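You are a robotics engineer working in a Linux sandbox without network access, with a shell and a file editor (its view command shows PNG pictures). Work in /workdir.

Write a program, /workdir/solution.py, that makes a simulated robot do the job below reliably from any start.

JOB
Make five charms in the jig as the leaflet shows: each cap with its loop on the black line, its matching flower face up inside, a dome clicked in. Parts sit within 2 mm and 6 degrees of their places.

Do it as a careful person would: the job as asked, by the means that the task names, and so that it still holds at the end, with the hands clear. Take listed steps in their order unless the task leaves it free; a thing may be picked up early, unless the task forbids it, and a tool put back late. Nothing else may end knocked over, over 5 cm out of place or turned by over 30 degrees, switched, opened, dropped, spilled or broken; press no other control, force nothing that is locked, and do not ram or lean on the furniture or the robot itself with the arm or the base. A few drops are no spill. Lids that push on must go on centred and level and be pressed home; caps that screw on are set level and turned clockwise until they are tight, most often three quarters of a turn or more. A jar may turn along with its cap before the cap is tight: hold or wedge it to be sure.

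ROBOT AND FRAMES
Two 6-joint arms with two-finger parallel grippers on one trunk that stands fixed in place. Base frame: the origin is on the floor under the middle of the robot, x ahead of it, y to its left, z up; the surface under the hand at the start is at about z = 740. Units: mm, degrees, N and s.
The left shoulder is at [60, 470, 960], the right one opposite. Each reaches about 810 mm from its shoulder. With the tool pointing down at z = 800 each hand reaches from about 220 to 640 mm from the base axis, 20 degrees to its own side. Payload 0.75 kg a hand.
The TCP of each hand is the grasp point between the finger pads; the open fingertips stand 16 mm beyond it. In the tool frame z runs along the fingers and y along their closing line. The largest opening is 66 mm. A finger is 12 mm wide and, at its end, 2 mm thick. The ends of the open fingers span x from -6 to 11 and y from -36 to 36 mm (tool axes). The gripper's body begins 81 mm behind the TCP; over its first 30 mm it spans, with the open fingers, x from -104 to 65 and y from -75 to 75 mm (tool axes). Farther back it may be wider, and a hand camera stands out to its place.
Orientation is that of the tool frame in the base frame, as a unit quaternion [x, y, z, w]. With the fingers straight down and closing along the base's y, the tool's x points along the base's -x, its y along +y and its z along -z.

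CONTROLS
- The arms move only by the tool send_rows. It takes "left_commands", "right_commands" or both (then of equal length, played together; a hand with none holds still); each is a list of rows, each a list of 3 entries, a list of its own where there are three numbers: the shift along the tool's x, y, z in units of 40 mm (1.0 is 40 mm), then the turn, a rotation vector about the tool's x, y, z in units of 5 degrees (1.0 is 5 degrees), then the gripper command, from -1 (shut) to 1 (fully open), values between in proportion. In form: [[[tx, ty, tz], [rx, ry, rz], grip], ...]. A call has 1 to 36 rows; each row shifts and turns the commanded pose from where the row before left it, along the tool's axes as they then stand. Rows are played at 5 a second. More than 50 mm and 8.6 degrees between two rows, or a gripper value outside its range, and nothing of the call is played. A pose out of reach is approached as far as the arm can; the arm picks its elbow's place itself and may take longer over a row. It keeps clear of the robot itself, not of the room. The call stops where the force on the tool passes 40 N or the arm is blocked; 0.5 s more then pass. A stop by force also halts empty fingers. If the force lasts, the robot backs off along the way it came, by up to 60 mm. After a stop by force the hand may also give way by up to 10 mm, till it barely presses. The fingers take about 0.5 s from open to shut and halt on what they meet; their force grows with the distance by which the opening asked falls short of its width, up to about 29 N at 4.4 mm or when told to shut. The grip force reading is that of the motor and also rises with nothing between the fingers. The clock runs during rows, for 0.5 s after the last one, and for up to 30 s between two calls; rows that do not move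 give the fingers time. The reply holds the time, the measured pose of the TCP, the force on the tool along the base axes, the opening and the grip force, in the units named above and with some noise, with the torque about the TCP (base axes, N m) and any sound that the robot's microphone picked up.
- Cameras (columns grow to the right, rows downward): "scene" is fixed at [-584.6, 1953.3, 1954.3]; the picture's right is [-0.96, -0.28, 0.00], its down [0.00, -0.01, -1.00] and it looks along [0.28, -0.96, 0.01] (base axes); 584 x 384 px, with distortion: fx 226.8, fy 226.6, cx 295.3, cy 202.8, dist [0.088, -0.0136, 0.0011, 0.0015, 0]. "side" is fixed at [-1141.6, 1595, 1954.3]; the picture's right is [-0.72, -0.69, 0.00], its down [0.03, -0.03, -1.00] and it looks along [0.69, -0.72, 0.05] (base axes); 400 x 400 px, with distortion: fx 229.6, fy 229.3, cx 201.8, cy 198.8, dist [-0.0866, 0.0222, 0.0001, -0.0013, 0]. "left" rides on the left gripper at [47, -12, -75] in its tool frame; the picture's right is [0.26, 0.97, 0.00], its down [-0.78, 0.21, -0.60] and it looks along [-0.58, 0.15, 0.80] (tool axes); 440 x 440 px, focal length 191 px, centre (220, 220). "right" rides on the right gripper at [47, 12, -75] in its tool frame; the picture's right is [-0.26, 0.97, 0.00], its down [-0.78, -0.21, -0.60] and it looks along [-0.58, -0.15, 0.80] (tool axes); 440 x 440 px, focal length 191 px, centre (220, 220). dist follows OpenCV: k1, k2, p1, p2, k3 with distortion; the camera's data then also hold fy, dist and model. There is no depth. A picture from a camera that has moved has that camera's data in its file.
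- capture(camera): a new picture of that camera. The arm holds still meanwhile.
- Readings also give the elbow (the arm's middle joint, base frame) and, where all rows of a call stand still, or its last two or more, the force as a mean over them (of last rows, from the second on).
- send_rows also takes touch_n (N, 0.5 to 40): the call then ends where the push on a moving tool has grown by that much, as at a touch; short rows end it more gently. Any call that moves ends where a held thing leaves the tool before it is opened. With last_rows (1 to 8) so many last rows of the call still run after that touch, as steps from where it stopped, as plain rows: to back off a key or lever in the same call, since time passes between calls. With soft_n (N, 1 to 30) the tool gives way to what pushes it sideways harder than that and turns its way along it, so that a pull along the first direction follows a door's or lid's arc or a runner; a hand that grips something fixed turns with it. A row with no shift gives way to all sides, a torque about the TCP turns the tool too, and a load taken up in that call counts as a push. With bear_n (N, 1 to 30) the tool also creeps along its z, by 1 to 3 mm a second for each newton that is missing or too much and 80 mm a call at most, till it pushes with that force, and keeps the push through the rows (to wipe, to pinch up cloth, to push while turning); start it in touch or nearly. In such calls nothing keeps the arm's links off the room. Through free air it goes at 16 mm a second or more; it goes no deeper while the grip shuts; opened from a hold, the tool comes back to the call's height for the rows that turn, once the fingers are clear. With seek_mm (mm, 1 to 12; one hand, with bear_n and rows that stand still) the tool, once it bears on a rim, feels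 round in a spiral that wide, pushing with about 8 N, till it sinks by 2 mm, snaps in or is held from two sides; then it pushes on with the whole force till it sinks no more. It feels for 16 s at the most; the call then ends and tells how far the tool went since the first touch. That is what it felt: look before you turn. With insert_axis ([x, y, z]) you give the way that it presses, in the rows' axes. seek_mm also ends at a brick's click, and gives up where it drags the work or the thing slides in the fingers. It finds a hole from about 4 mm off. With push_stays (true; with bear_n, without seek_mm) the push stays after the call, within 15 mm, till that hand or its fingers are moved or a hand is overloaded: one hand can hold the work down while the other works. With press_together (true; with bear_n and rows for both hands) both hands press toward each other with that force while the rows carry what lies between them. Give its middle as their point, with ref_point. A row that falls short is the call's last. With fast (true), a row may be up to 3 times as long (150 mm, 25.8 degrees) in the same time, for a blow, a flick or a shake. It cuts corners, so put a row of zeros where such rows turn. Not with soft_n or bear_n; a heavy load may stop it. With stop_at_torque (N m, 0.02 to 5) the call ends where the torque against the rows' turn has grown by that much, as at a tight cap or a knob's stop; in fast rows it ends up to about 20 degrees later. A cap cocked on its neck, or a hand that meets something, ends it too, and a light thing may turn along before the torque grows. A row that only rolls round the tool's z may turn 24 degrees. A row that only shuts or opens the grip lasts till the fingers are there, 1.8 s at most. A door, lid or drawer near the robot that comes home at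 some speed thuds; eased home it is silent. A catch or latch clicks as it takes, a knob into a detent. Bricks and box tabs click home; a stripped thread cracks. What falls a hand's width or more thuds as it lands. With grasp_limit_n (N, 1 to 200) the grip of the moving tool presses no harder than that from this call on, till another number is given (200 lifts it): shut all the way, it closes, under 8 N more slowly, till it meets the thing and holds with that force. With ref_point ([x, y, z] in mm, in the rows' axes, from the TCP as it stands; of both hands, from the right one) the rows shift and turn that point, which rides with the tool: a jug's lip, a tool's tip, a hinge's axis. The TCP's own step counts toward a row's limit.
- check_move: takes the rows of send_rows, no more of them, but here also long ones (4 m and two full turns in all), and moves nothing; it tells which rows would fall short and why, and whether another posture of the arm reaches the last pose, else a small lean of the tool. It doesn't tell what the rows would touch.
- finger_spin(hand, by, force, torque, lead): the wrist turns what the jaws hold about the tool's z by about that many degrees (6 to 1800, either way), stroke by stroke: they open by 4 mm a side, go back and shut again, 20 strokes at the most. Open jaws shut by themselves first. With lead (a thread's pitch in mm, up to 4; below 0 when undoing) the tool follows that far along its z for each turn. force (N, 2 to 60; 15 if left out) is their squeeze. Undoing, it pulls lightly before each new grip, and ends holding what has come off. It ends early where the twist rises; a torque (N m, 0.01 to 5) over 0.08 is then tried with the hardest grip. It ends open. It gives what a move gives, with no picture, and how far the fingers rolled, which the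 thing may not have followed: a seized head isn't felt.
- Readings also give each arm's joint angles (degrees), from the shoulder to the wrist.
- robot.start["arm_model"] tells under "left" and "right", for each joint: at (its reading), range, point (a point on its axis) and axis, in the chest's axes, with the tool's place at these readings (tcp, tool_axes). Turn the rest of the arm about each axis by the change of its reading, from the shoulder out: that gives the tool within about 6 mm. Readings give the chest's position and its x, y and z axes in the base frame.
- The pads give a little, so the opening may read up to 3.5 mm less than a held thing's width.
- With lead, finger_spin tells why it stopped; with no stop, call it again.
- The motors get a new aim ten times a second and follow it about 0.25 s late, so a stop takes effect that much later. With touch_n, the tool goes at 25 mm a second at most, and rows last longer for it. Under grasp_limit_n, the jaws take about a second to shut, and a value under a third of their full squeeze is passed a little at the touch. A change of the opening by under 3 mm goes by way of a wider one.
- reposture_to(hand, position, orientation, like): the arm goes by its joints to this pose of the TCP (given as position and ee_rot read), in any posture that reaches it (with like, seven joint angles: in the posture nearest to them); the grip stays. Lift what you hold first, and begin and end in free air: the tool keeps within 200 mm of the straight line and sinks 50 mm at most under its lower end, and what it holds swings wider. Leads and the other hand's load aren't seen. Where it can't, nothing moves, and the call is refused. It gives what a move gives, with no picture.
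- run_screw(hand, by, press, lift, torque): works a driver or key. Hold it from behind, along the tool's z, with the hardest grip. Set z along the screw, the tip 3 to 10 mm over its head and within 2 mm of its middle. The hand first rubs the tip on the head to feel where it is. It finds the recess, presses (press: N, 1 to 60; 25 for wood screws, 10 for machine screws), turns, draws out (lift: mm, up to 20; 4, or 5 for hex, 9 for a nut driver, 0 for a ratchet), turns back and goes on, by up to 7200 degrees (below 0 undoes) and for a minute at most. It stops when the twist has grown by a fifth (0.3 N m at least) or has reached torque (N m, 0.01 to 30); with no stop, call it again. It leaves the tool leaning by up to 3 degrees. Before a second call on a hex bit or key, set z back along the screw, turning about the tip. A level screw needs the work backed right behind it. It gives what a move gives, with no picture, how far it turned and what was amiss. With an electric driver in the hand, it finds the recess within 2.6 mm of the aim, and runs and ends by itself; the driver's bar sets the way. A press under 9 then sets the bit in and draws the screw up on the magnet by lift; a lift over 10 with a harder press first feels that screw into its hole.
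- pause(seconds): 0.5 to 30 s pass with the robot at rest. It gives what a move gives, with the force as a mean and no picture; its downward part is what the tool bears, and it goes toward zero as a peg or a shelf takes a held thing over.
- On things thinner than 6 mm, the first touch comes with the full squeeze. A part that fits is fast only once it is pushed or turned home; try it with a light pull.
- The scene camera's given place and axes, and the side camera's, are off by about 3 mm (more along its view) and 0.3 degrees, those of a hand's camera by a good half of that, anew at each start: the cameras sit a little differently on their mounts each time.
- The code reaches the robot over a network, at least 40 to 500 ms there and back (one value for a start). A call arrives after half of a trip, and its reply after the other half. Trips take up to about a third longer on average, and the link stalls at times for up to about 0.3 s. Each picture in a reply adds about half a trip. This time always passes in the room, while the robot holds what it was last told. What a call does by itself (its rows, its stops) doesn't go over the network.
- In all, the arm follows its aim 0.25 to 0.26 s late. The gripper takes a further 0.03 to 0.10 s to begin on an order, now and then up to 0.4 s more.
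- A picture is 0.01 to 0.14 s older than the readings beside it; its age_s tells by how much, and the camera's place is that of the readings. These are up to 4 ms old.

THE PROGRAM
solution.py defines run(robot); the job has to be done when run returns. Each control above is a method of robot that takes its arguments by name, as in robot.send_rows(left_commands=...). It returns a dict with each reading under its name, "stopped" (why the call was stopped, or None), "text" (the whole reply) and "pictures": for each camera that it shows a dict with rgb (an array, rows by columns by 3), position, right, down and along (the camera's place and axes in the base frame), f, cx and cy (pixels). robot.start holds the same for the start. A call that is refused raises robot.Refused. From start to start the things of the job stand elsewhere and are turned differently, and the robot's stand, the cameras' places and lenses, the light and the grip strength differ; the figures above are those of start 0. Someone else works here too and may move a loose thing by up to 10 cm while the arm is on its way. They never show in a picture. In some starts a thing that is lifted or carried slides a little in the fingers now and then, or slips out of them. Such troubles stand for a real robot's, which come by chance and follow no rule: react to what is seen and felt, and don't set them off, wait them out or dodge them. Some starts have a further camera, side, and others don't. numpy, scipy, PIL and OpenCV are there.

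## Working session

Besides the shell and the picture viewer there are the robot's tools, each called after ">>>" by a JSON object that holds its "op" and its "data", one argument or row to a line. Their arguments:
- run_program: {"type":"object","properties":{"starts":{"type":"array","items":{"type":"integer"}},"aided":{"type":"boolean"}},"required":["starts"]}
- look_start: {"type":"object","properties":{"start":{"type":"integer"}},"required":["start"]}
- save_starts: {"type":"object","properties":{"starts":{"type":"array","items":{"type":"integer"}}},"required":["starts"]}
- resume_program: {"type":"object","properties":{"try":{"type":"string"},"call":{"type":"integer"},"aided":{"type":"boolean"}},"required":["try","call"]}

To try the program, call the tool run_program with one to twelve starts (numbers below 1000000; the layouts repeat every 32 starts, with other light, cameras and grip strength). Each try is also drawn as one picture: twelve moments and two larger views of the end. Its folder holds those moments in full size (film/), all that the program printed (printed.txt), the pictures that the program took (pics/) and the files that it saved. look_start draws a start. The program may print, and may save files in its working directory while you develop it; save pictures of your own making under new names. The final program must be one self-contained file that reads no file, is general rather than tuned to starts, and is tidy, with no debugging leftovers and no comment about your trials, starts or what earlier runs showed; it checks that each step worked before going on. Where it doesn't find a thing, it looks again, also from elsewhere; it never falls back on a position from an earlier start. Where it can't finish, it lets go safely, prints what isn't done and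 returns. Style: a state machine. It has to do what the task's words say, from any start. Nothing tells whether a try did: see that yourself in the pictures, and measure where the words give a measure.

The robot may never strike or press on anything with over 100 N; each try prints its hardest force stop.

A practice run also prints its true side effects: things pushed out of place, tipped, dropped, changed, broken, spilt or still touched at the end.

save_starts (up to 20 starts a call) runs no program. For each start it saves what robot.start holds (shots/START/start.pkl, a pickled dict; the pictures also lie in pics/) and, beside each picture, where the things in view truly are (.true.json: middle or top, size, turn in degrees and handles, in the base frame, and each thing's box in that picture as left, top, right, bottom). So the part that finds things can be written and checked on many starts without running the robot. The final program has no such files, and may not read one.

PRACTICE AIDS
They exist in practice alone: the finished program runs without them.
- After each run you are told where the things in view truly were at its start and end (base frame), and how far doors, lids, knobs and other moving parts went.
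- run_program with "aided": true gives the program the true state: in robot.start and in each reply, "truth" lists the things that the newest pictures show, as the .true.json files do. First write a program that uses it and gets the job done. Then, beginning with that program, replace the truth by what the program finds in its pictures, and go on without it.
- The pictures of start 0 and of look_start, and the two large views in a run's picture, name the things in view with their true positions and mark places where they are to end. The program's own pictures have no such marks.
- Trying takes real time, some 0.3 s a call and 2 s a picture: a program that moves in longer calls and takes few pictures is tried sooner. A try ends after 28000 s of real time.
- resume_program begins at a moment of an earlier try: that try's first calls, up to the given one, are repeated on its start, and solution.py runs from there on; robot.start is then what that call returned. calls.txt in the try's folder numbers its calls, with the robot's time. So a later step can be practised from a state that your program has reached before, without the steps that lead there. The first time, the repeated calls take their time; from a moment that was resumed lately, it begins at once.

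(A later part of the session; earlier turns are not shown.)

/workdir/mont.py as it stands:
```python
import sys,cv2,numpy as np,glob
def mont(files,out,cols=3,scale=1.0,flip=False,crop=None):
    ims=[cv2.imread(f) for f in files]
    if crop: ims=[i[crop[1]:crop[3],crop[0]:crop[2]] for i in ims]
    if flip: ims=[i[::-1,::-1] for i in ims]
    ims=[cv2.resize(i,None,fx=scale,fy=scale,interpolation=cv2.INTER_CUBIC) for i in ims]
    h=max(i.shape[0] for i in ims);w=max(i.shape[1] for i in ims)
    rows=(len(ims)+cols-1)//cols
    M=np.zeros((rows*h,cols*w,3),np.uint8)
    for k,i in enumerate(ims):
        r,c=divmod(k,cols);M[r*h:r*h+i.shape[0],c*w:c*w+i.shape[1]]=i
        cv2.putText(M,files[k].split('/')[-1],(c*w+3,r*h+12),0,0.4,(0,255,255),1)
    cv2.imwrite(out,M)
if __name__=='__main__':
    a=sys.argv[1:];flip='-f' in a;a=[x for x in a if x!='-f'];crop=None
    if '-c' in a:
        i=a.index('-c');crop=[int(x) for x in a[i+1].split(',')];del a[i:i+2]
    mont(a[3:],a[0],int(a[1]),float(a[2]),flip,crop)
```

View /workdir/v/a.png

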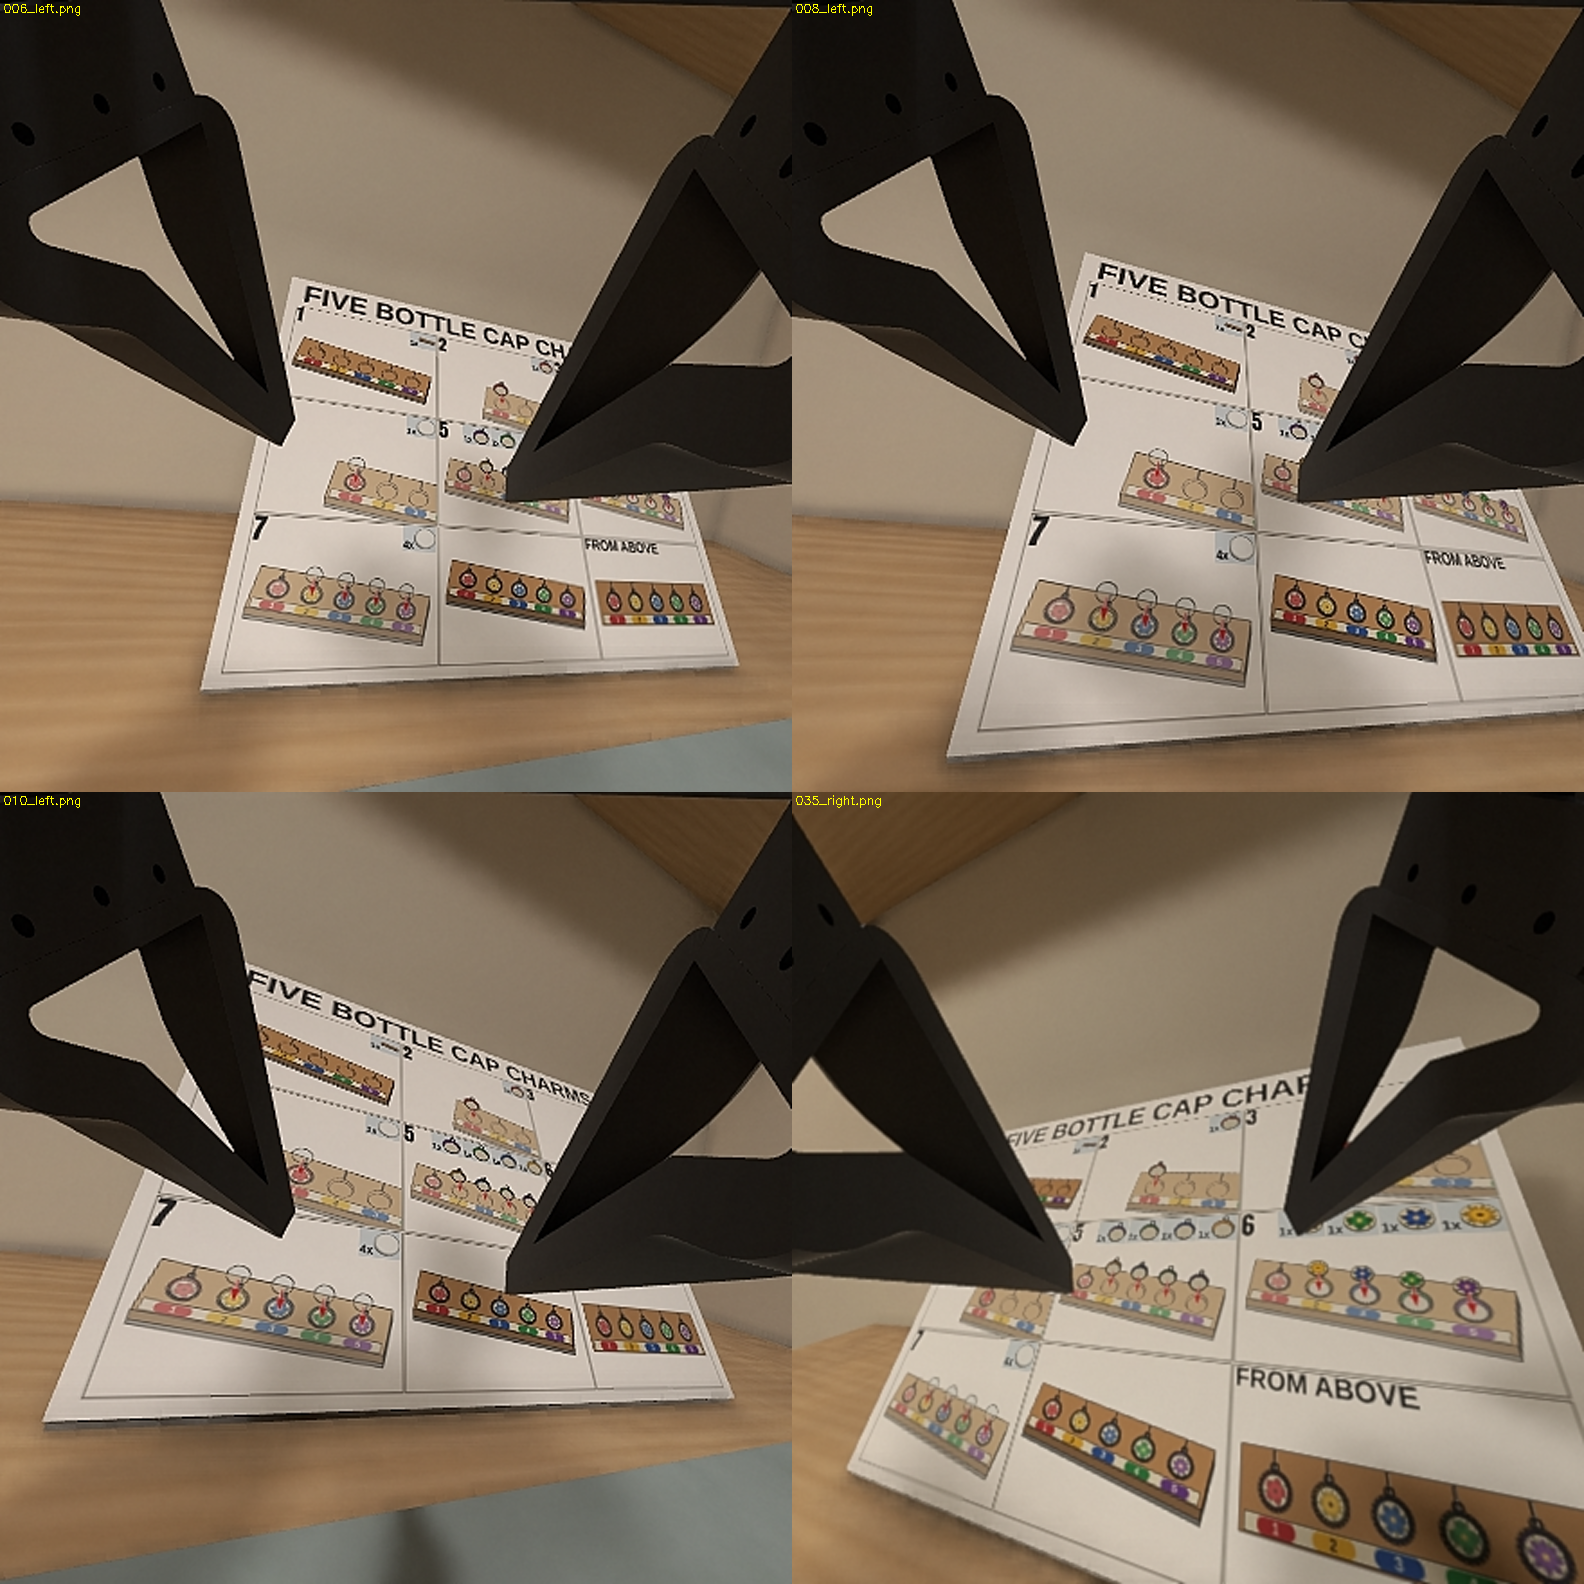

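View /workdir/v/b.png

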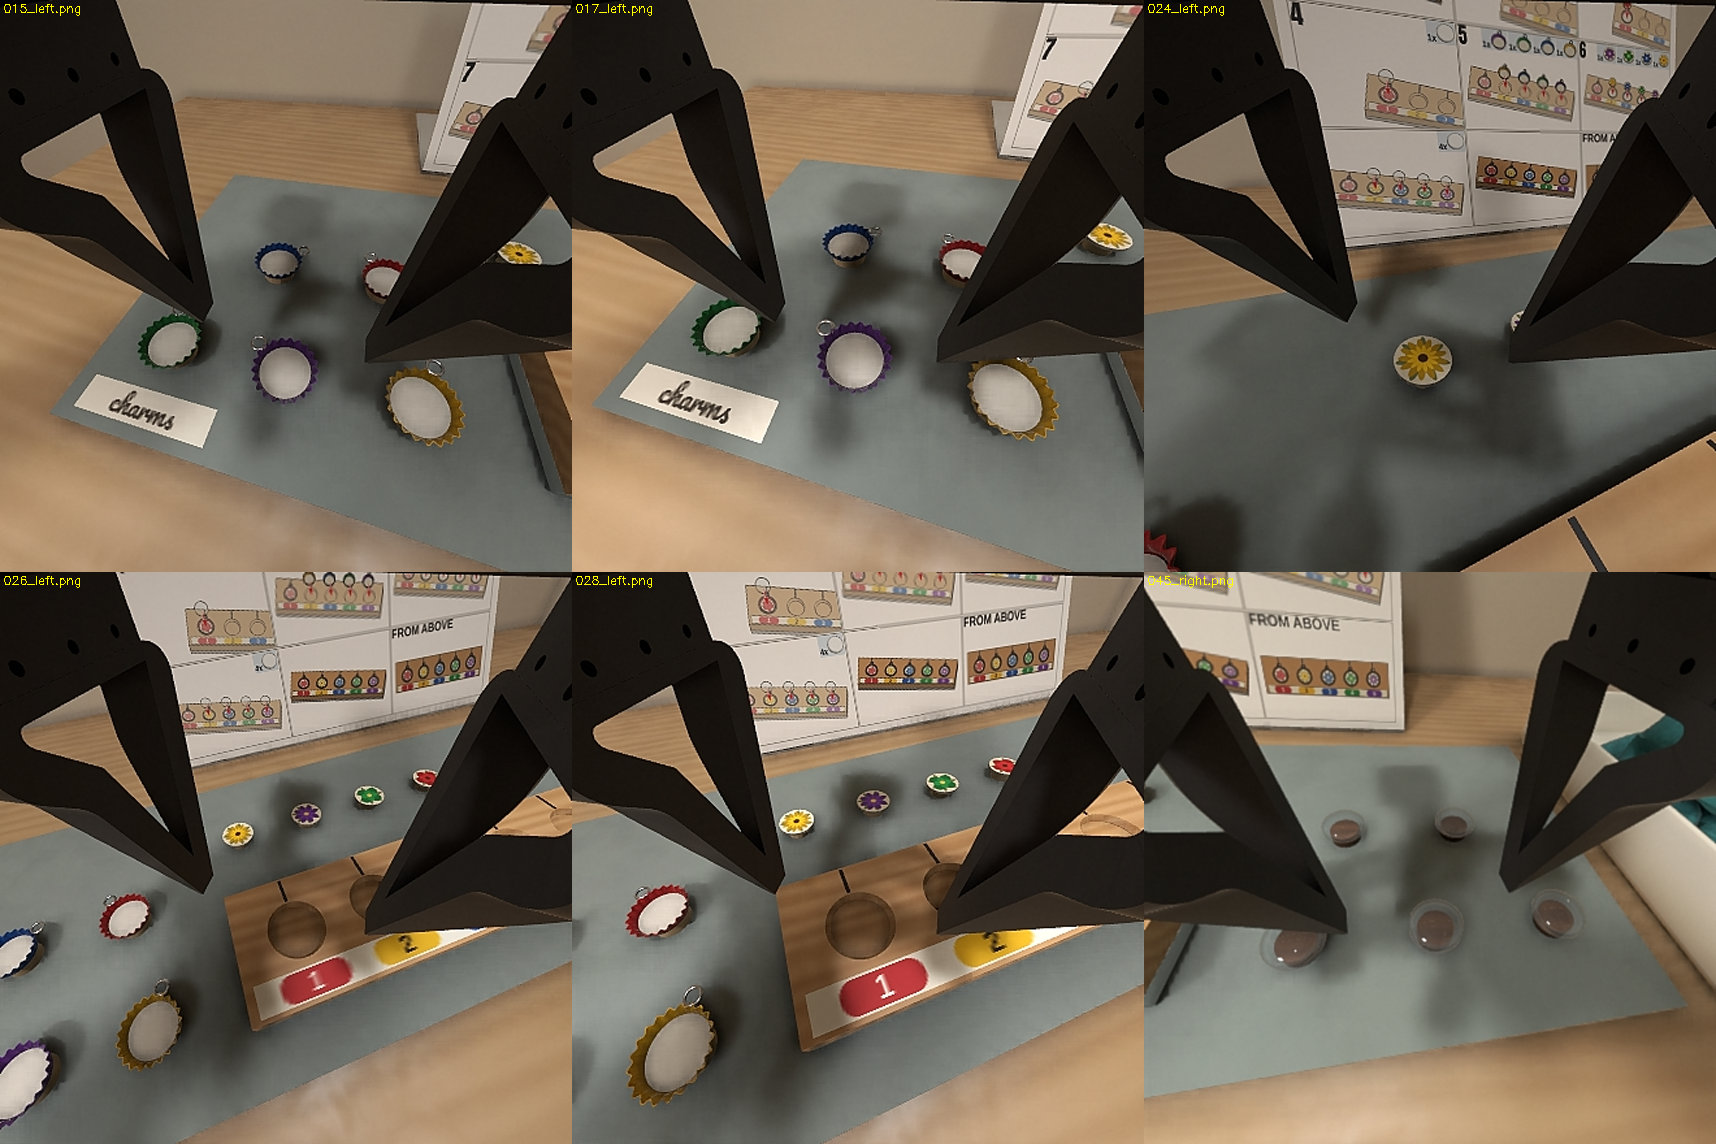

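```bash
cd /workdir; cat > base.py <<'E'
import numpy as np, cv2, pickle, json
from scipy.spatial.transform import Rotation as Rot
np.set_printoptions(precision=2,suppress=True,linewidth=160)
DOWN=np.array([[-1.,0,0],[0,1,0],[0,0,-1]])
def rz(d): return Rot.from_euler('z',d,degrees=True).as_matrix()
def ry(d): return Rot.from_euler('y',d,degrees=True).as_matrix()
def rx(d): return Rot.from_euler('x',d,degrees=True).as_matrix()
UP=np.hypot(300,59.6);UPA=np.degrees(np.arctan2(59.6,300));FORE=300.;TOOL=199.75
def shoulder(side): return np.array([60.,470. if side=='left' else -470.,960.])
def wrist_dist(side,p,R): return np.linalg.norm(np.array(p)-R[:,2]*TOOL-shoulder(side))
def fk(side,q):
    s=-1 if side=='left' else 1
    A=rz(s*q[0]);p=shoulder(side)
    A=A@ry(q[1]);p=p+A@np.array([59.6,0,300.])
    A=A@ry(q[2]);p=p+A@np.array([0,0,300.])
    A=A@rz(s*q[3])@ry(q[4])@rz(s*q[5])
    return p+A[:,2]*TOOL,A
def ik(side,p,R):
    s=-1 if side=='left' else 1
    w=np.array(p)-R[:,2]*TOOL-shoulder(side);d=np.linalg.norm(w)
    az=np.degrees(np.arctan2(w[1],w[0]))
    bend=np.degrees(np.arccos(np.clip((d*d-UP**2-FORE**2)/(2*UP*FORE),-1,1)))
    a=np.degrees(np.arctan2(np.hypot(w[0],w[1]),w[2]))-np.degrees(np.arctan2(FORE*np.sin(np.radians(bend)),UP+FORE*np.cos(np.radians(bend))))
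    q2=a-UPA;q3=bend+UPA
    W=(rz(az)@ry(q2+q3)).T@R
    e=Rot.from_matrix(W).as_euler('ZYZ',degrees=True)
    return np.array([s*az,q2,q3,s*e[0],e[1],s*e[2]])
LOG=[]
class Arm:
    def __init__(s,robot,side):
        s.r=robot;s.side=side;s.grip=1.0;s.take(robot.start);s.cp=s.p.copy();s.cR=s.R.copy()
    def take(s,rep):
        s.rep=rep
        s.p=np.array(rep[s.side+'_position'],float);s.R=Rot.from_quat(rep[s.side+'_ee_rot']).as_matrix()
        s.f=np.array(rep[s.side+'_ft_force']);s.w=rep[s.side+'_width'];s.q=ik(s.side,s.p,s.R)
    def rows(s,p,R,step=35,turn=7,grip=None):
        if grip is not None: s.grip=grip
        rv=Rot.from_matrix(s.cR.T@R).as_rotvec(degrees=True)
        n=int(max(1,np.ceil(np.linalg.norm(p-s.cp)/step),np.ceil(np.linalg.norm(rv)/turn)))
        rows=[];Rc=s.cR.copy();d=(p-s.cp)/n
        for i in range(n):
            rows.append([list(Rc.T@d/40),list(rv/n/5),s.grip])
            Rc=Rc@Rot.from_rotvec(rv/n,degrees=True).as_matrix()
        return rows
    def go(s,p,R,step=35,turn=7,grip=None,still=0,quiet=False,tag='',**kw):
        p=np.array(p,float)
        assert wrist_dist(s.side,p,R)<603
        rows=s.rows(p,R,step,turn,grip)+[[[0,0,0],[0,0,0],s.grip]]*still
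        s.cp=p;s.cR=R
        for i in range(0,len(rows),36):
            rep=s.r.send_rows(**{s.side+'_commands':rows[i:i+36]},**kw);s.take(rep)
            if rep['stopped']:
                print('STOP',rep['stopped']);s.cp=s.p.copy();s.cR=s.R.copy();break
        s.log(tag)
        if not quiet: print(s.side,'t',rep['time'],'cmd',p,'err',s.p-p,'rot',Rot.from_matrix(s.R@R.T).as_rotvec(degrees=True),'F',s.f,'w',s.w)
        return rep
    def log(s,tag=''):
        LOG.append(dict(side=s.side,tag=tag,t=s.rep['time'],qc=ik(s.side,s.cp,s.cR),q=s.q,qr=np.delete(s.rep[s.side+'_joint angles'],2),p=s.p,R=s.R,f=s.f,tq=s.rep[s.side+'_ft_torque'],w=s.w))
    def cap(s,tag=''):
        rep=s.r.capture(camera=s.side);s.log(tag);LOG[-1]['pic']=rep['pictures'][s.side];LOG[-1]['truth']=rep.get('truth');return rep
def lean(side,p,yaw=0,lim=585,t0=0):
    d=np.array(p)-shoulder(side);az=np.degrees(np.arctan2(d[1],d[0]))
    for t in range(t0,90):
        R=rz(az)@ry(-t)@rz(-az+yaw)@DOWN
        if wrist_dist(side,p,R)<lim: return R
E
cat > exp.py <<'E'
def run(robot):
    L=Arm(robot,'left');R=Arm(robot,'right')
    R.go([380,-300,1000],DOWN)
    p=[440,120,840];L.go(p,lean('left',p,-40,570))
    q0=ik('left',L.cp,L.cR);print(q0,L.q,L.rep['left_joint angles'])
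    for i in range(4):
        L.take(robot.pause(seconds=1.0));L.log('pause')
    seq=list(np.arange(1,21)*.15)+list(3-np.arange(1,25)*.15)
    sg=np.array([1,-1,1,1,1,1])
    for d in seq:
        L.go(*fk('left',q0+d*sg),quiet=True,tag='stair')
    for i in range(4):
        L.take(robot.pause(seconds=2.0));L.log('pause')
    for d in -0.6-np.arange(1,15)*.04:
        L.go(*fk('left',q0+d*sg),quiet=True,tag='fine')
    for d in (2,3,3.5,0,-1,-1.5):
        L.go(*fk('left',q0+d*sg),quiet=True,tag='big')
        L.take(robot.pause(seconds=1.0));L.log('pause')
    pickle.dump(LOG,open('log.pkl','wb'))
E
cat base.py exp.py > solution.py
```

```text
(no output)
```

>>> {"op": "run_program", "data": {
  "starts": [1]
}}

```text
start 1: the program ran to its end; ended at 90 s after 80 calls; force stops 0; side effects: none; picture: runs/006_start1/film.png
truly, at the start (base frame, mm): charm jig middle [483.0, -25.0, 760.0], turned -90.0 degrees; red charm cap middle [538.0, 182.0, 760.0], turned -55.0 degrees; yellow charm cap middle [468.0, 164.0, 760.0], turned -110.0 degrees; yellow flower disc middle [580.0, 95.0, 758.0], turned 160.0 degrees; blue charm cap middle [537.0, 247.0, 760.0], turned -140.0 degrees; blue flower disc middle [580.0, -145.0, 758.0], turned -130.0 degrees; green charm cap middle [468.0, 290.0, 760.0], turned -75.0 degrees; purple charm cap middle [467.0, 230.0, 760.0], turned -30.0 degrees; purple flower disc middle [580.0, 35.0, 758.0], turned 10.0 degrees; glass dome middle [465.0, -215.0, 761.0], turned 90.0 degrees; charms project board middle [540.0, -25.0, 748.0], turned -90.0 degrees; teal t-shirt middle [559.0, -528.0, 776.0], its own corners (two of the hem, then the upper outer ends) [[555.0, -449.0, 745.0], [563.0, -521.0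, 745.0], [461.0, -577.0, 745.0], [636.0, -473.0, 745.0]], the middle of its top edge [536.0, -612.0, 749.0], 20% lying open; shirt basket middle [550.0, -525.0, 765.0], turned -180.0 degrees
truly, at the end (base frame, mm): charm jig middle [483.0, -25.0, 760.0], turned -90.0 degrees; red charm cap middle [538.0, 182.0, 760.0], turned -55.0 degrees; yellow charm cap middle [468.0, 164.0, 760.0], turned -110.0 degrees; yellow flower disc middle [580.0, 95.0, 758.0], turned 160.0 degrees; blue charm cap middle [537.0, 247.0, 760.0], turned -140.0 degrees; green charm cap middle [468.0, 290.0, 760.0], turned -75.0 degrees; purple charm cap middle [467.0, 230.0, 760.0], turned -30.0 degrees; purple flower disc middle [580.0, 35.0, 758.0], turned 10.0 degrees; glass dome middle [465.0, -215.0, 761.0], turned 90.0 degrees; glass dome middle [465.0, -277.0, 761.0], turned 90.0 degrees; glass dome middle [465.0, -339.0, 761.0], turned 90.0 degrees; charms project board middle [540.0, -25.0, 748.0], turned -90.0 degrees; teal t-shirt middle [559.0, -528.0, 776.0], its own corners (two of the hem, then the upper outer ends) [[555.0, -449.0, 745.0], [563.0, -521.0, 745.0], [461.0, -577.0, 745.0], [636.0, -473.0, 745.0]], the middle of its top edge [536.0, -612.0, 749.0], 20% lying open; shirt basket middle [550.0, -525.0, 765.0], turned -180.0 degrees; charm leaflet middle [807.0, -72.0, 873.0], turned -92.0 degrees
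right t 1.3 cmd [ 380. -300. 1000.] err [ 2.   2.3 -2.3] rot [ 0.11  0.11 -0.11] F [7.  3.9 1.8] w 66.0
left t 3.5 cmd [440. 120. 840.] err [-3.6 -0.2  2.7] rot [0.08 0.22 0.23] F [-7.5  4.9  1. ] w 66.0
[42.65 39.94 71.97 -0.   68.08  2.65] [42.9  39.38 72.47  0.1  68.36  3.09] [42.9, 39.4, 0.0, 72.5, 0.1, 68.4, 3.0]
```

```bash
cd /workdir; R=$(ls -d runs/*|tail -1); ls $R; python3 - <<E
exec(open('base.py').read())
import glob
L=pickle.load(open(glob.glob('$R/**/log.pkl',recursive=True)[0],'rb'))[1:]
q0=L[0]['qc']
for l in L: print(l['tag'][:5].ljust(5),l['t'],round((l['qc']-q0)[0],2),l['q']-q0,l['qc']-l['q'])
E
```

```text
calls.txt
film
film.png
log.pkl
pics
printed.txt
solution.py
      3.5 0.0 [ 0.25 -0.57  0.5   0.1   0.28  0.45] [-0.25  0.57 -0.5  -0.1  -0.28 -0.45]
pause 5.2 0.0 [ 0.21 -0.58  0.54  0.11 -0.    0.18] [-0.21  0.58 -0.54 -0.11  0.   -0.18]
pause 6.9 0.0 [ 0.2  -0.54  0.46  0.11  0.03  0.18] [-0.2   0.54 -0.46 -0.11 -0.03 -0.18]
pause 8.6 0.0 [ 0.19 -0.51  0.41  0.11  0.06  0.16] [-0.19  0.51 -0.41 -0.11 -0.06 -0.16]
pause 10.2 0.0 [ 0.18 -0.53  0.42  0.11  0.06  0.15] [-0.18  0.53 -0.42 -0.11 -0.06 -0.15]
stair 11.2 0.15 [ 0.18 -0.44  0.17  0.14  0.58  0.24] [-0.03  0.29 -0.02  0.01 -0.43 -0.09]
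stair 12.1 0.3 [ 0.18 -0.43  0.14  0.14  0.61  0.25] [ 0.12  0.13  0.16  0.16 -0.31  0.05]
stair 13.2 0.45 [ 0.24 -0.4   0.07  0.48  0.52  0.29] [ 0.21 -0.05  0.38 -0.03 -0.07  0.16]
stair 14.0 0.6 [ 0.31 -0.39  0.08  0.58  0.7   0.33] [ 0.29 -0.21  0.52  0.02 -0.1   0.27]
stair 14.9 0.75 [ 0.46 -0.41  0.15  0.52  0.81  0.5 ] [ 0.29 -0.34  0.6   0.23 -0.06  0.25]
stair 15.8 0.9 [ 0.7  -0.41  0.17  0.66  1.1   0.69] [ 0.2  -0.49  0.73  0.24 -0.2   0.21]
stair 16.8 1.05 [ 0.82 -0.52  0.53  1.38  0.94  0.69] [ 0.23 -0.53  0.52 -0.33  0.11  0.36]
stair 17.6 1.2 [ 0.83 -0.47  0.7   1.45  1.44  0.79] [ 0.37 -0.73  0.5  -0.25 -0.24  0.41]
stair 18.5 1.35 [ 1.04 -0.46  0.74  1.39  1.53  1.02] [ 0.31 -0.89  0.61 -0.04 -0.18  0.33]
stair 19.4 1.5 [ 1.25 -0.48  0.82  1.45  1.57  1.2 ] [ 0.25 -1.02  0.68  0.05 -0.07  0.3 ]
stair 20.4 1.65 [ 1.28 -0.51  1.03  1.69  1.91  1.15] [ 0.37 -1.14  0.62 -0.04 -0.26  0.5 ]
stair 21.2 1.8 [ 1.54 -0.52  1.05  1.86  1.97  1.2 ] [ 0.26 -1.28  0.75 -0.06 -0.17  0.6 ]
stair 22.1 1.95 [ 1.76 -0.76  1.41  1.76  1.88  1.46] [ 0.19 -1.19  0.54  0.19  0.07  0.49]
stair 23.1 2.1 [ 1.76 -0.9   1.52  2.47  2.23  1.82] [ 0.34 -1.2   0.58 -0.37 -0.13  0.28]
stair 24.0 2.25 [ 2.   -0.93  1.56  2.2   2.46  2.06] [ 0.25 -1.32  0.69  0.05 -0.21  0.19]
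stair 24.9 2.4 [ 2.06 -1.16  1.88  2.47  2.39  2.02] [ 0.34 -1.24  0.52 -0.07  0.01  0.38]
stair 25.8 2.55 [ 2.24 -1.4   2.17  2.48  2.33  2.2 ] [ 0.31 -1.15  0.38  0.07  0.22  0.35]
stair 26.7 2.7 [ 2.38 -1.5   2.21  2.74  3.16  2.37] [ 0.32 -1.2   0.49 -0.04 -0.46  0.33]
stair 27.6 2.85 [ 2.58 -1.48  2.16  2.86  3.12  2.42] [ 0.27 -1.37  0.69 -0.01 -0.27  0.43]
stair 28.6 3.0 [ 2.61 -1.84  2.43  2.98  2.91  2.51] [ 0.39 -1.16  0.57  0.02  0.09  0.49]
stair 29.5 2.85 [ 2.66 -1.87  2.47  2.98  2.9   2.45] [ 0.19 -0.98  0.38 -0.13 -0.05  0.4 ]
stair 30.6 2.7 [ 2.67 -1.93  2.54  2.93  2.78  2.47] [ 0.03 -0.77  0.16 -0.23 -0.08  0.23]
stair 31.5 2.55 [ 2.65 -1.86  2.42  2.88  2.74  2.58] [-0.1  -0.69  0.13 -0.33 -0.19 -0.03]
stair 32.4 2.4 [ 2.64 -1.8   2.32  2.88  2.77  2.57] [-0.24 -0.6   0.08 -0.48 -0.37 -0.17]
stair 33.3 2.25 [ 2.43 -1.89  2.32  2.77  2.4   2.39] [-0.18 -0.36 -0.07 -0.52 -0.15 -0.14]
stair 34.2 2.1 [ 2.42 -1.87  2.11  2.28  2.44  2.31] [-0.32 -0.23 -0.01 -0.18 -0.34 -0.21]
stair 35.1 1.95 [ 2.26 -1.88  1.82  2.28  2.48  2.41] [-0.31 -0.07  0.13 -0.33 -0.53 -0.46]
stair 36.0 1.8 [ 2.17 -1.83  1.71  1.91  2.07  2.23] [-0.37  0.03  0.09 -0.11 -0.27 -0.43]
stair 36.9 1.65 [ 1.99 -1.85  1.76  1.86  1.93  2.28] [-0.34  0.2  -0.11 -0.21 -0.28 -0.63]
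stair 37.8 1.5 [ 1.75 -1.7   1.44  1.85  1.86  1.47] [-0.25  0.2   0.06 -0.35 -0.36  0.03]
stair 38.7 1.35 [ 1.54 -1.46  1.22  1.84  1.86  1.26] [-0.19  0.11  0.13 -0.49 -0.51  0.09]
stair 39.7 1.2 [ 1.5  -1.18  0.77  1.63  1.87  1.25] [-0.3  -0.02  0.43 -0.43 -0.67 -0.05]
stair 40.6 1.05 [ 1.37 -1.12  0.67  1.43  1.49  1.09] [-0.32  0.07  0.38 -0.38 -0.44 -0.04]
stair 41.5 0.9 [ 1.18 -1.17  0.9   1.22  1.15  0.96] [-0.28  0.27 -0.   -0.32 -0.25 -0.06]
stair 42.4 0.75 [ 1.   -0.85  0.6   1.15  1.28  0.86] [-0.25  0.1   0.15 -0.4  -0.53 -0.11]
stair 43.3 0.6 [ 0.97 -0.75  0.44  0.86  0.71  0.78] [-0.37  0.15  0.16 -0.26 -0.11 -0.18]
stair 44.2 0.45 [ 0.69 -0.73  0.46  0.86  0.68  0.76] [-0.24  0.28 -0.01 -0.41 -0.23 -0.31]
stair 45.2 0.3 [ 0.46 -0.54  0.43  0.86  0.52  0.52] [-0.16  0.24 -0.13 -0.56 -0.22 -0.22]
stair 46.2 0.15 [ 0.43 -0.38  0.2   0.26  0.44  0.35] [-0.28  0.23 -0.05 -0.11 -0.29 -0.2 ]
stair 47.1 0.0 [ 0.24 -0.28  0.08  0.32  0.32  0.24] [-0.24  0.28 -0.08 -0.32 -0.32 -0.24]
stair 48.0 -0.15 [ 0.08  0.09 -0.43  0.21  0.51  0.02] [-0.23  0.06  0.28 -0.36 -0.66 -0.17]
stair 49.0 -0.3 [ 0.04  0.13 -0.46 -0.03 -0.03  0.07] [-0.34  0.17  0.16 -0.27 -0.27 -0.37]
stair 49.9 -0.45 [-0.08  0.35 -0.58  0.07  0.09 -0.09] [-0.37  0.1   0.13 -0.52 -0.54 -0.36]
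stair 50.8 -0.6 [-0.39  0.62 -0.97  0.02  0.09 -0.38] [-0.21 -0.02  0.37 -0.62 -0.69 -0.22]
pause 53.5 -0.6 [-0.4   0.63 -1.   -0.03  0.01 -0.38] [-0.2  -0.03  0.4  -0.57 -0.61 -0.22]
pause 56.1 -0.6 [-0.45  0.62 -1.01 -0.03  0.03 -0.42] [-0.15 -0.02  0.41 -0.57 -0.63 -0.18]
pause 58.8 -0.6 [-0.45  0.67 -1.1  -0.35 -0.06 -0.56] [-0.15 -0.07  0.5  -0.25 -0.54 -0.04]
pause 61.5 -0.6 [-0.46  0.65 -1.05 -0.35 -0.09 -0.57] [-0.14 -0.05  0.45 -0.25 -0.51 -0.03]
fine  62.4 -0.64 [-0.47  0.69 -1.06 -0.35 -0.12 -0.58] [-0.17 -0.05  0.42 -0.29 -0.52 -0.06]
fine  63.3 -0.68 [-0.47  0.72 -1.11 -0.35 -0.1  -0.58] [-0.21 -0.04  0.43 -0.33 -0.58 -0.1 ]
fine  64.2 -0.72 [-0.48  0.73 -1.14 -0.35 -0.08 -0.59] [-0.24 -0.01  0.42 -0.37 -0.64 -0.13]
fine  65.1 -0.76 [-0.48  0.75 -1.17 -0.35 -0.07 -0.6 ] [-0.28  0.01  0.41 -0.41 -0.69 -0.16]
fine  66.0 -0.8 [-0.59  0.78 -1.11 -0.32 -0.42 -0.82] [-0.21  0.02  0.31 -0.48 -0.38  0.02]
fine  66.9 -0.84 [-0.61  0.8  -1.07 -0.53 -0.65 -0.8 ] [-0.23  0.04  0.23 -0.31 -0.19 -0.04]
fine  67.8 -0.88 [-0.59  0.85 -1.16 -0.6  -0.45 -0.75] [-0.29  0.03  0.28 -0.28 -0.43 -0.13]
fine  68.7 -0.92 [-0.6   0.86 -1.19 -0.6  -0.44 -0.76] [-0.32  0.06  0.27 -0.32 -0.48 -0.16]
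fine  69.6 -0.96 [-0.68  1.03 -1.35 -0.55 -0.33 -0.86] [-0.28 -0.07  0.39 -0.41 -0.63 -0.1 ]
fine  70.5 -1.0 [-0.68  1.04 -1.38 -0.55 -0.32 -0.87] [-0.32 -0.04  0.38 -0.45 -0.68 -0.13]
fine  71.4 -1.04 [-0.78  1.1  -1.36 -0.55 -0.4  -0.96] [-0.26 -0.06  0.32 -0.49 -0.64 -0.08]
fine  72.3 -1.08 [-0.8   1.24 -1.67 -0.55 -0.23 -0.98] [-0.28 -0.16  0.59 -0.53 -0.85 -0.1 ]
fine  73.2 -1.12 [-0.88  1.14 -1.47 -1.01 -0.78 -1.11] [-0.24 -0.02  0.35 -0.11 -0.34 -0.01]
fine  74.1 -1.16 [-0.88  1.19 -1.56 -1.12 -0.69 -1.06] [-0.28 -0.03  0.4  -0.04 -0.47 -0.1 ]
big   75.2 2.0 [ 2.01 -0.62  1.06  1.93  2.14  1.43] [-0.01 -1.38  0.94  0.07 -0.14  0.57]
pause 76.8 2.0 [ 1.99 -0.62  1.03  2.19  2.43  1.43] [ 0.01 -1.38  0.97 -0.19 -0.43  0.57]
big   77.7 3.0 [ 2.68 -1.65  2.13  2.98  3.03  2.44] [ 0.32 -1.35  0.87  0.02 -0.03  0.56]
pause 79.4 3.0 [ 2.71 -1.74  2.26  2.92  3.14  2.49] [ 0.29 -1.26  0.74  0.08 -0.14  0.51]
big   80.3 3.5 [ 3.23 -2.32  2.92  3.29  3.38  3.25] [ 0.27 -1.18  0.58  0.21  0.12  0.25]
pause 82.0 3.5 [ 3.27 -2.38  3.01  3.29  3.35  3.28] [ 0.23 -1.12  0.49  0.21  0.15  0.22]
big   83.2 0.0 [ 0.01 -0.2   0.08  0.3   0.5   0.16] [-0.01  0.2  -0.08 -0.3  -0.5  -0.16]
pause 84.8 0.0 [ 0.03 -0.1  -0.1   0.26  0.47  0.16] [-0.03  0.1   0.1  -0.26 -0.47 -0.16]
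big   85.8 -1.0 [-0.9   0.87 -0.99 -0.53 -0.79 -0.94] [-0.1   0.13 -0.01 -0.47 -0.21 -0.06]
pause 87.5 -1.0 [-0.93  0.93 -1.09 -0.62 -0.97 -0.93] [-0.07  0.07  0.09 -0.38 -0.03 -0.07]
big   88.4 -1.5 [-1.17  1.4  -1.51 -1.28 -1.03 -1.4 ] [-0.33  0.1   0.01 -0.22 -0.47 -0.1 ]
pause 90.1 -1.5 [-1.26  1.53 -1.7  -1.28 -0.96 -1.48] [-0.24 -0.03  0.2  -0.22 -0.54 -0.02]
```

```bash
cd /workdir; cat > exp.py <<'E'
def run(robot):
    L=Arm(robot,'left');R=Arm(robot,'right')
    def G(A,p,yaw=0,R=None,t0=0,tag='',**k):
        R=lean(A.side,p,yaw,t0=t0) if R is None else R
        rep=A.go(p,R,still=2,quiet=True,**k);A.cap(tag);return rep
    R.go([380,-300,1000],DOWN)
    for g in (1,.5,0,-.25,-.6,-1): G(L,[300,200,850],R=ry(20)@DOWN,grip=g,tag='fing')
    G(L,[400,100,900],grip=1,tag='jig')
    G(L,[500,90,850],tag='jig');G(L,[500,90,810],tag='jig');G(L,[500,40,820],tag='jig');G(L,[520,0,830],tag='jig')
    G(L,[520,-20,900],-40,tag='jig')
    G(L,[470,60,810],-45,t0=30,tag='jig')
    G(L,[440,110,830],-90,tag='jig');G(L,[470,130,800],-90,t0=10,tag='jig')
    G(L,[440,110,850],-90,tag='jig')
    G(L,[440,90,780],R=rz(-25)@ry(-50)@DOWN,tag='side')
    G(L,[440,140,820],R=rz(-60)@ry(-40)@DOWN,tag='side')
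    G(L,[400,230,950])
    for g in (1,.5,0,-.25,-.6,-1): G(R,[300,-200,850],R=ry(20)@DOWN,grip=g,tag='fing')
    G(R,[400,-100,900],grip=1,tag='jig')
    G(R,[500,-130,850],tag='jig');G(R,[500,-130,810],tag='jig');G(R,[500,-80,820],tag='jig');G(R,[520,-30,830],tag='jig')
    G(R,[520,0,900],40,tag='jig')
    G(R,[470,-100,810],45,t0=30,tag='jig')
    G(R,[440,-150,830],90,tag='jig');G(R,[470,-170,800],90,t0=10,tag='jig')
    G(R,[440,-150,850],90,tag='jig')
    G(R,[440,-215,780],R=rz(25)@ry(-50)@DOWN,tag='side')
    G(R,[440,-215,850],R=rz(25)@ry(-50)@DOWN,tag='side')
    G(R,[570,-145,810],R=rz(25)@ry(-50)@DOWN,tag='side')
    G(R,[570,-145,775],R=rz(25)@ry(-50)@DOWN,tag='side')
    G(R,[570,-145,850],R=rz(25)@ry(-50)@DOWN,tag='side')
    pickle.dump(LOG,open('log.pkl','wb'))
E
cat base.py exp.py > solution.py
```

```text
(no output)
```

>>> {"op": "run_program", "data": {
  "starts": [1]
}}

```text
start 1: the program ran to its end; ended at 87 s after 81 calls; force stops 0; side effects: none; picture: runs/007_start1/film.png
truly, at the start (base frame, mm): charm jig middle [483.0, -25.0, 760.0], turned -90.0 degrees; red charm cap middle [538.0, 182.0, 760.0], turned -55.0 degrees; yellow charm cap middle [468.0, 164.0, 760.0], turned -110.0 degrees; yellow flower disc middle [580.0, 95.0, 758.0], turned 160.0 degrees; blue charm cap middle [537.0, 247.0, 760.0], turned -140.0 degrees; blue flower disc middle [580.0, -145.0, 758.0], turned -130.0 degrees; green charm cap middle [468.0, 290.0, 760.0], turned -75.0 degrees; purple charm cap middle [467.0, 230.0, 760.0], turned -30.0 degrees; purple flower disc middle [580.0, 35.0, 758.0], turned 10.0 degrees; glass dome middle [465.0, -215.0, 761.0], turned 90.0 degrees; charms project board middle [540.0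, -25.0, 748.0], turned -90.0 degrees; teal t-shirt middle [559.0, -528.0, 776.0], its own corners (two of the hem, then the upper outer ends) [[555.0, -449.0, 745.0], [563.0, -521.0, 745.0], [461.0, -577.0, 745.0], [636.0, -473.0, 745.0]], the middle of its top edge [536.0, -612.0, 749.0], 20% lying open; shirt basket middle [550.0, -525.0, 765.0], turned -180.0 degrees
truly, at the end (base frame, mm): charm jig middle [483.0, -25.0, 760.0], turned -90.0 degrees; red charm cap middle [538.0, 182.0, 760.0], turned -55.0 degrees; red flower disc middle [580.0, -85.0, 758.0], turned 90.0 degrees; yellow charm cap middle [468.0, 164.0, 760.0], turned -110.0 degrees; yellow flower disc middle [580.0, 95.0, 758.0], turned 160.0 degrees; blue charm cap middle [537.0, 247.0, 760.0], turned -140.0 degrees; blue flower disc middle [580.0, -145.0, 758.0], turned -130.0 degrees; green flower disc middle [580.0, -25.0, 758.0], turned -60.0 degrees; purple flower disc middle [580.0, 35.0, 758.0], turned 10.0 degrees; charms project board middle [540.0, -25.0, 748.0], turned -90.0 degrees; charm leaflet middle [807.0, -72.0, 873.0], turned -92.0 degrees; teal t-shirt middle [559.0, -528.0, 776.0], its own corners (two of the hem, then the upper outer ends) [[555.0, -449.0, 745.0], [563.0, -521.0, 745.0], [461.0, -577.0, 745.0], [636.0, -473.0, 745.0]], the middle of its top edge [536.0, -612.0, 749.0], 20% lying open; shirt basket middle [550.0, -525.0, 765.0], turned -180.0 degrees
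right t 1.4 cmd [ 380. -300. 1000.] err [ 1.4  2.5 -2.5] rot [-0.11  0.46 -0.11] F [7.1 4.3 1.8] w 66.0
```

```bash
cd /workdir; R=$(ls -d runs/*|tail -1); F=($(ls $R/pics/*.png | grep -v 000_)); echo ${#F[@]};  python3 mont.py -f v/a.png 3 1.3 ${F[3]} ${F[5]} ${F[8]} ${F[9]} ${F[11]} ${F[14]} ${F[16]} ${F[35]} ${F[38]}
```

```text
40
```

View /workdir/v/a.png

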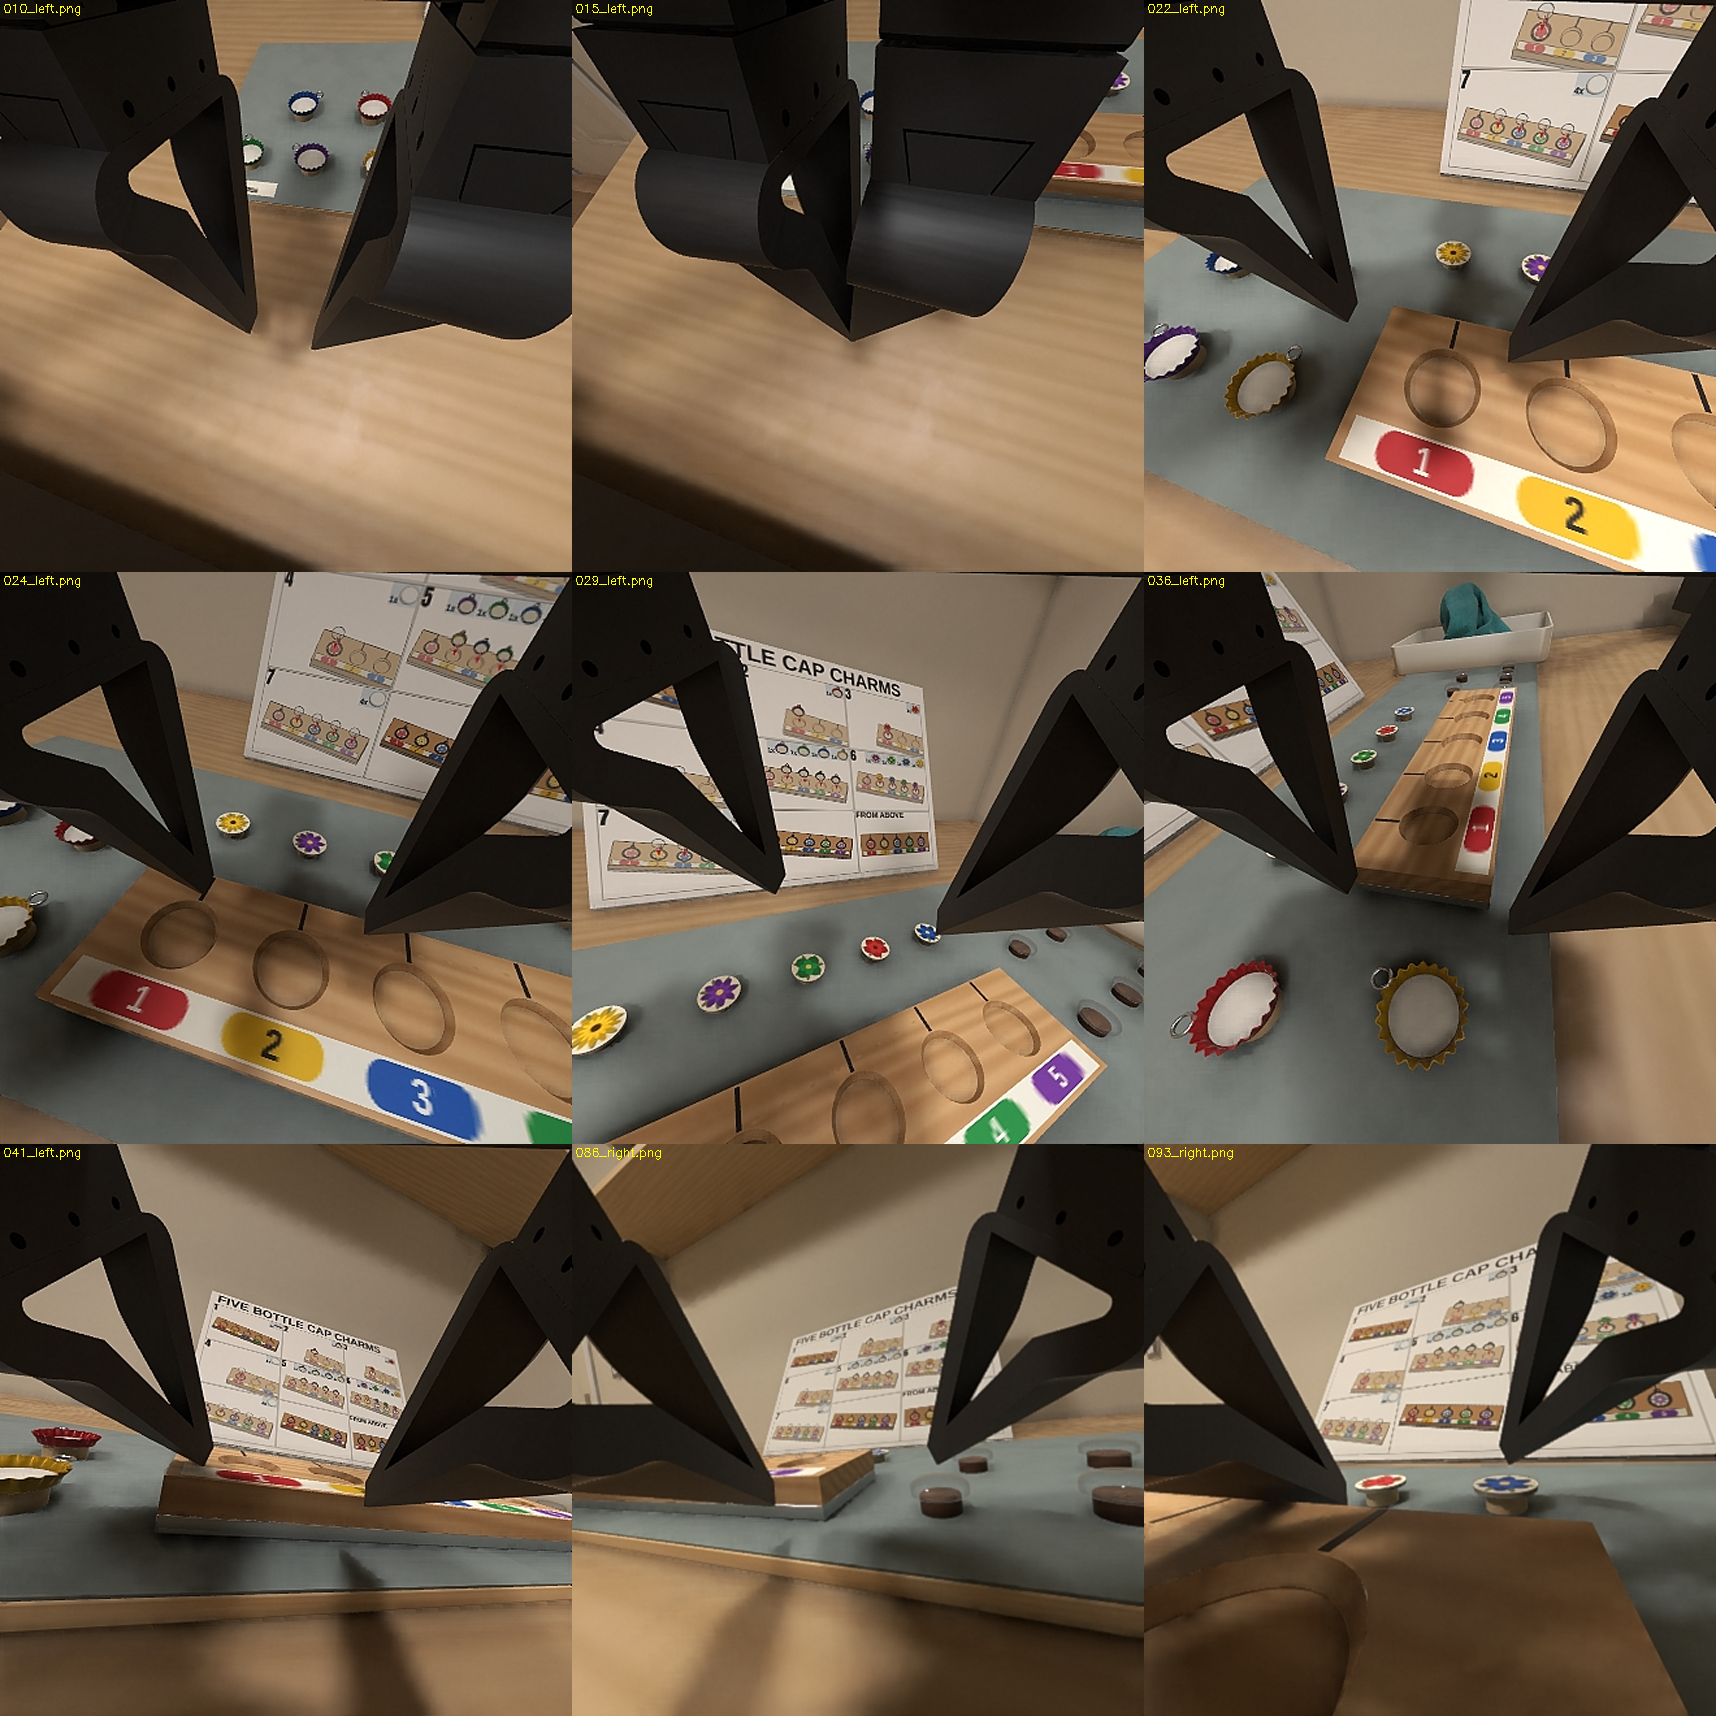

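```bash
cd /workdir; cat > t1.py <<'E'
exec(open('base.py').read())
L=[l for l in pickle.load(open('runs/007_start1/log.pkl','rb')) if 'pic' in l]
def camT(p): return np.array([p['right'],p['down'],p['along']]).T,np.array(p['position'])
out=[]
for i in (7,8,9,10,11,27,28,29):
    p=L[i]['pic'];Rc,c=camT(p)
    ys,xs=np.meshgrid(np.arange(135,-185,-.5),np.arange(540,430,-.5))
    P=np.stack([xs,ys,np.full_like(xs,771)],-1);Q=(P-c)@Rc
    u=(220+191*Q[...,0]/Q[...,2]).astype('f4');v=(220+191*Q[...,1]/Q[...,2]).astype('f4')
    im=cv2.remap(p['rgb'][...,::-1].copy(),u,v,cv2.INTER_CUBIC)
    cv2.rectangle(im,(40,42),(600,186),(0,255,0),1)
    out.append(im)
cv2.imwrite('v/a.png',np.vstack([np.hstack(out[i:i+2]) for i in range(0,8,2)]))
E
python3 t1.py
```

```text
(no output)
```

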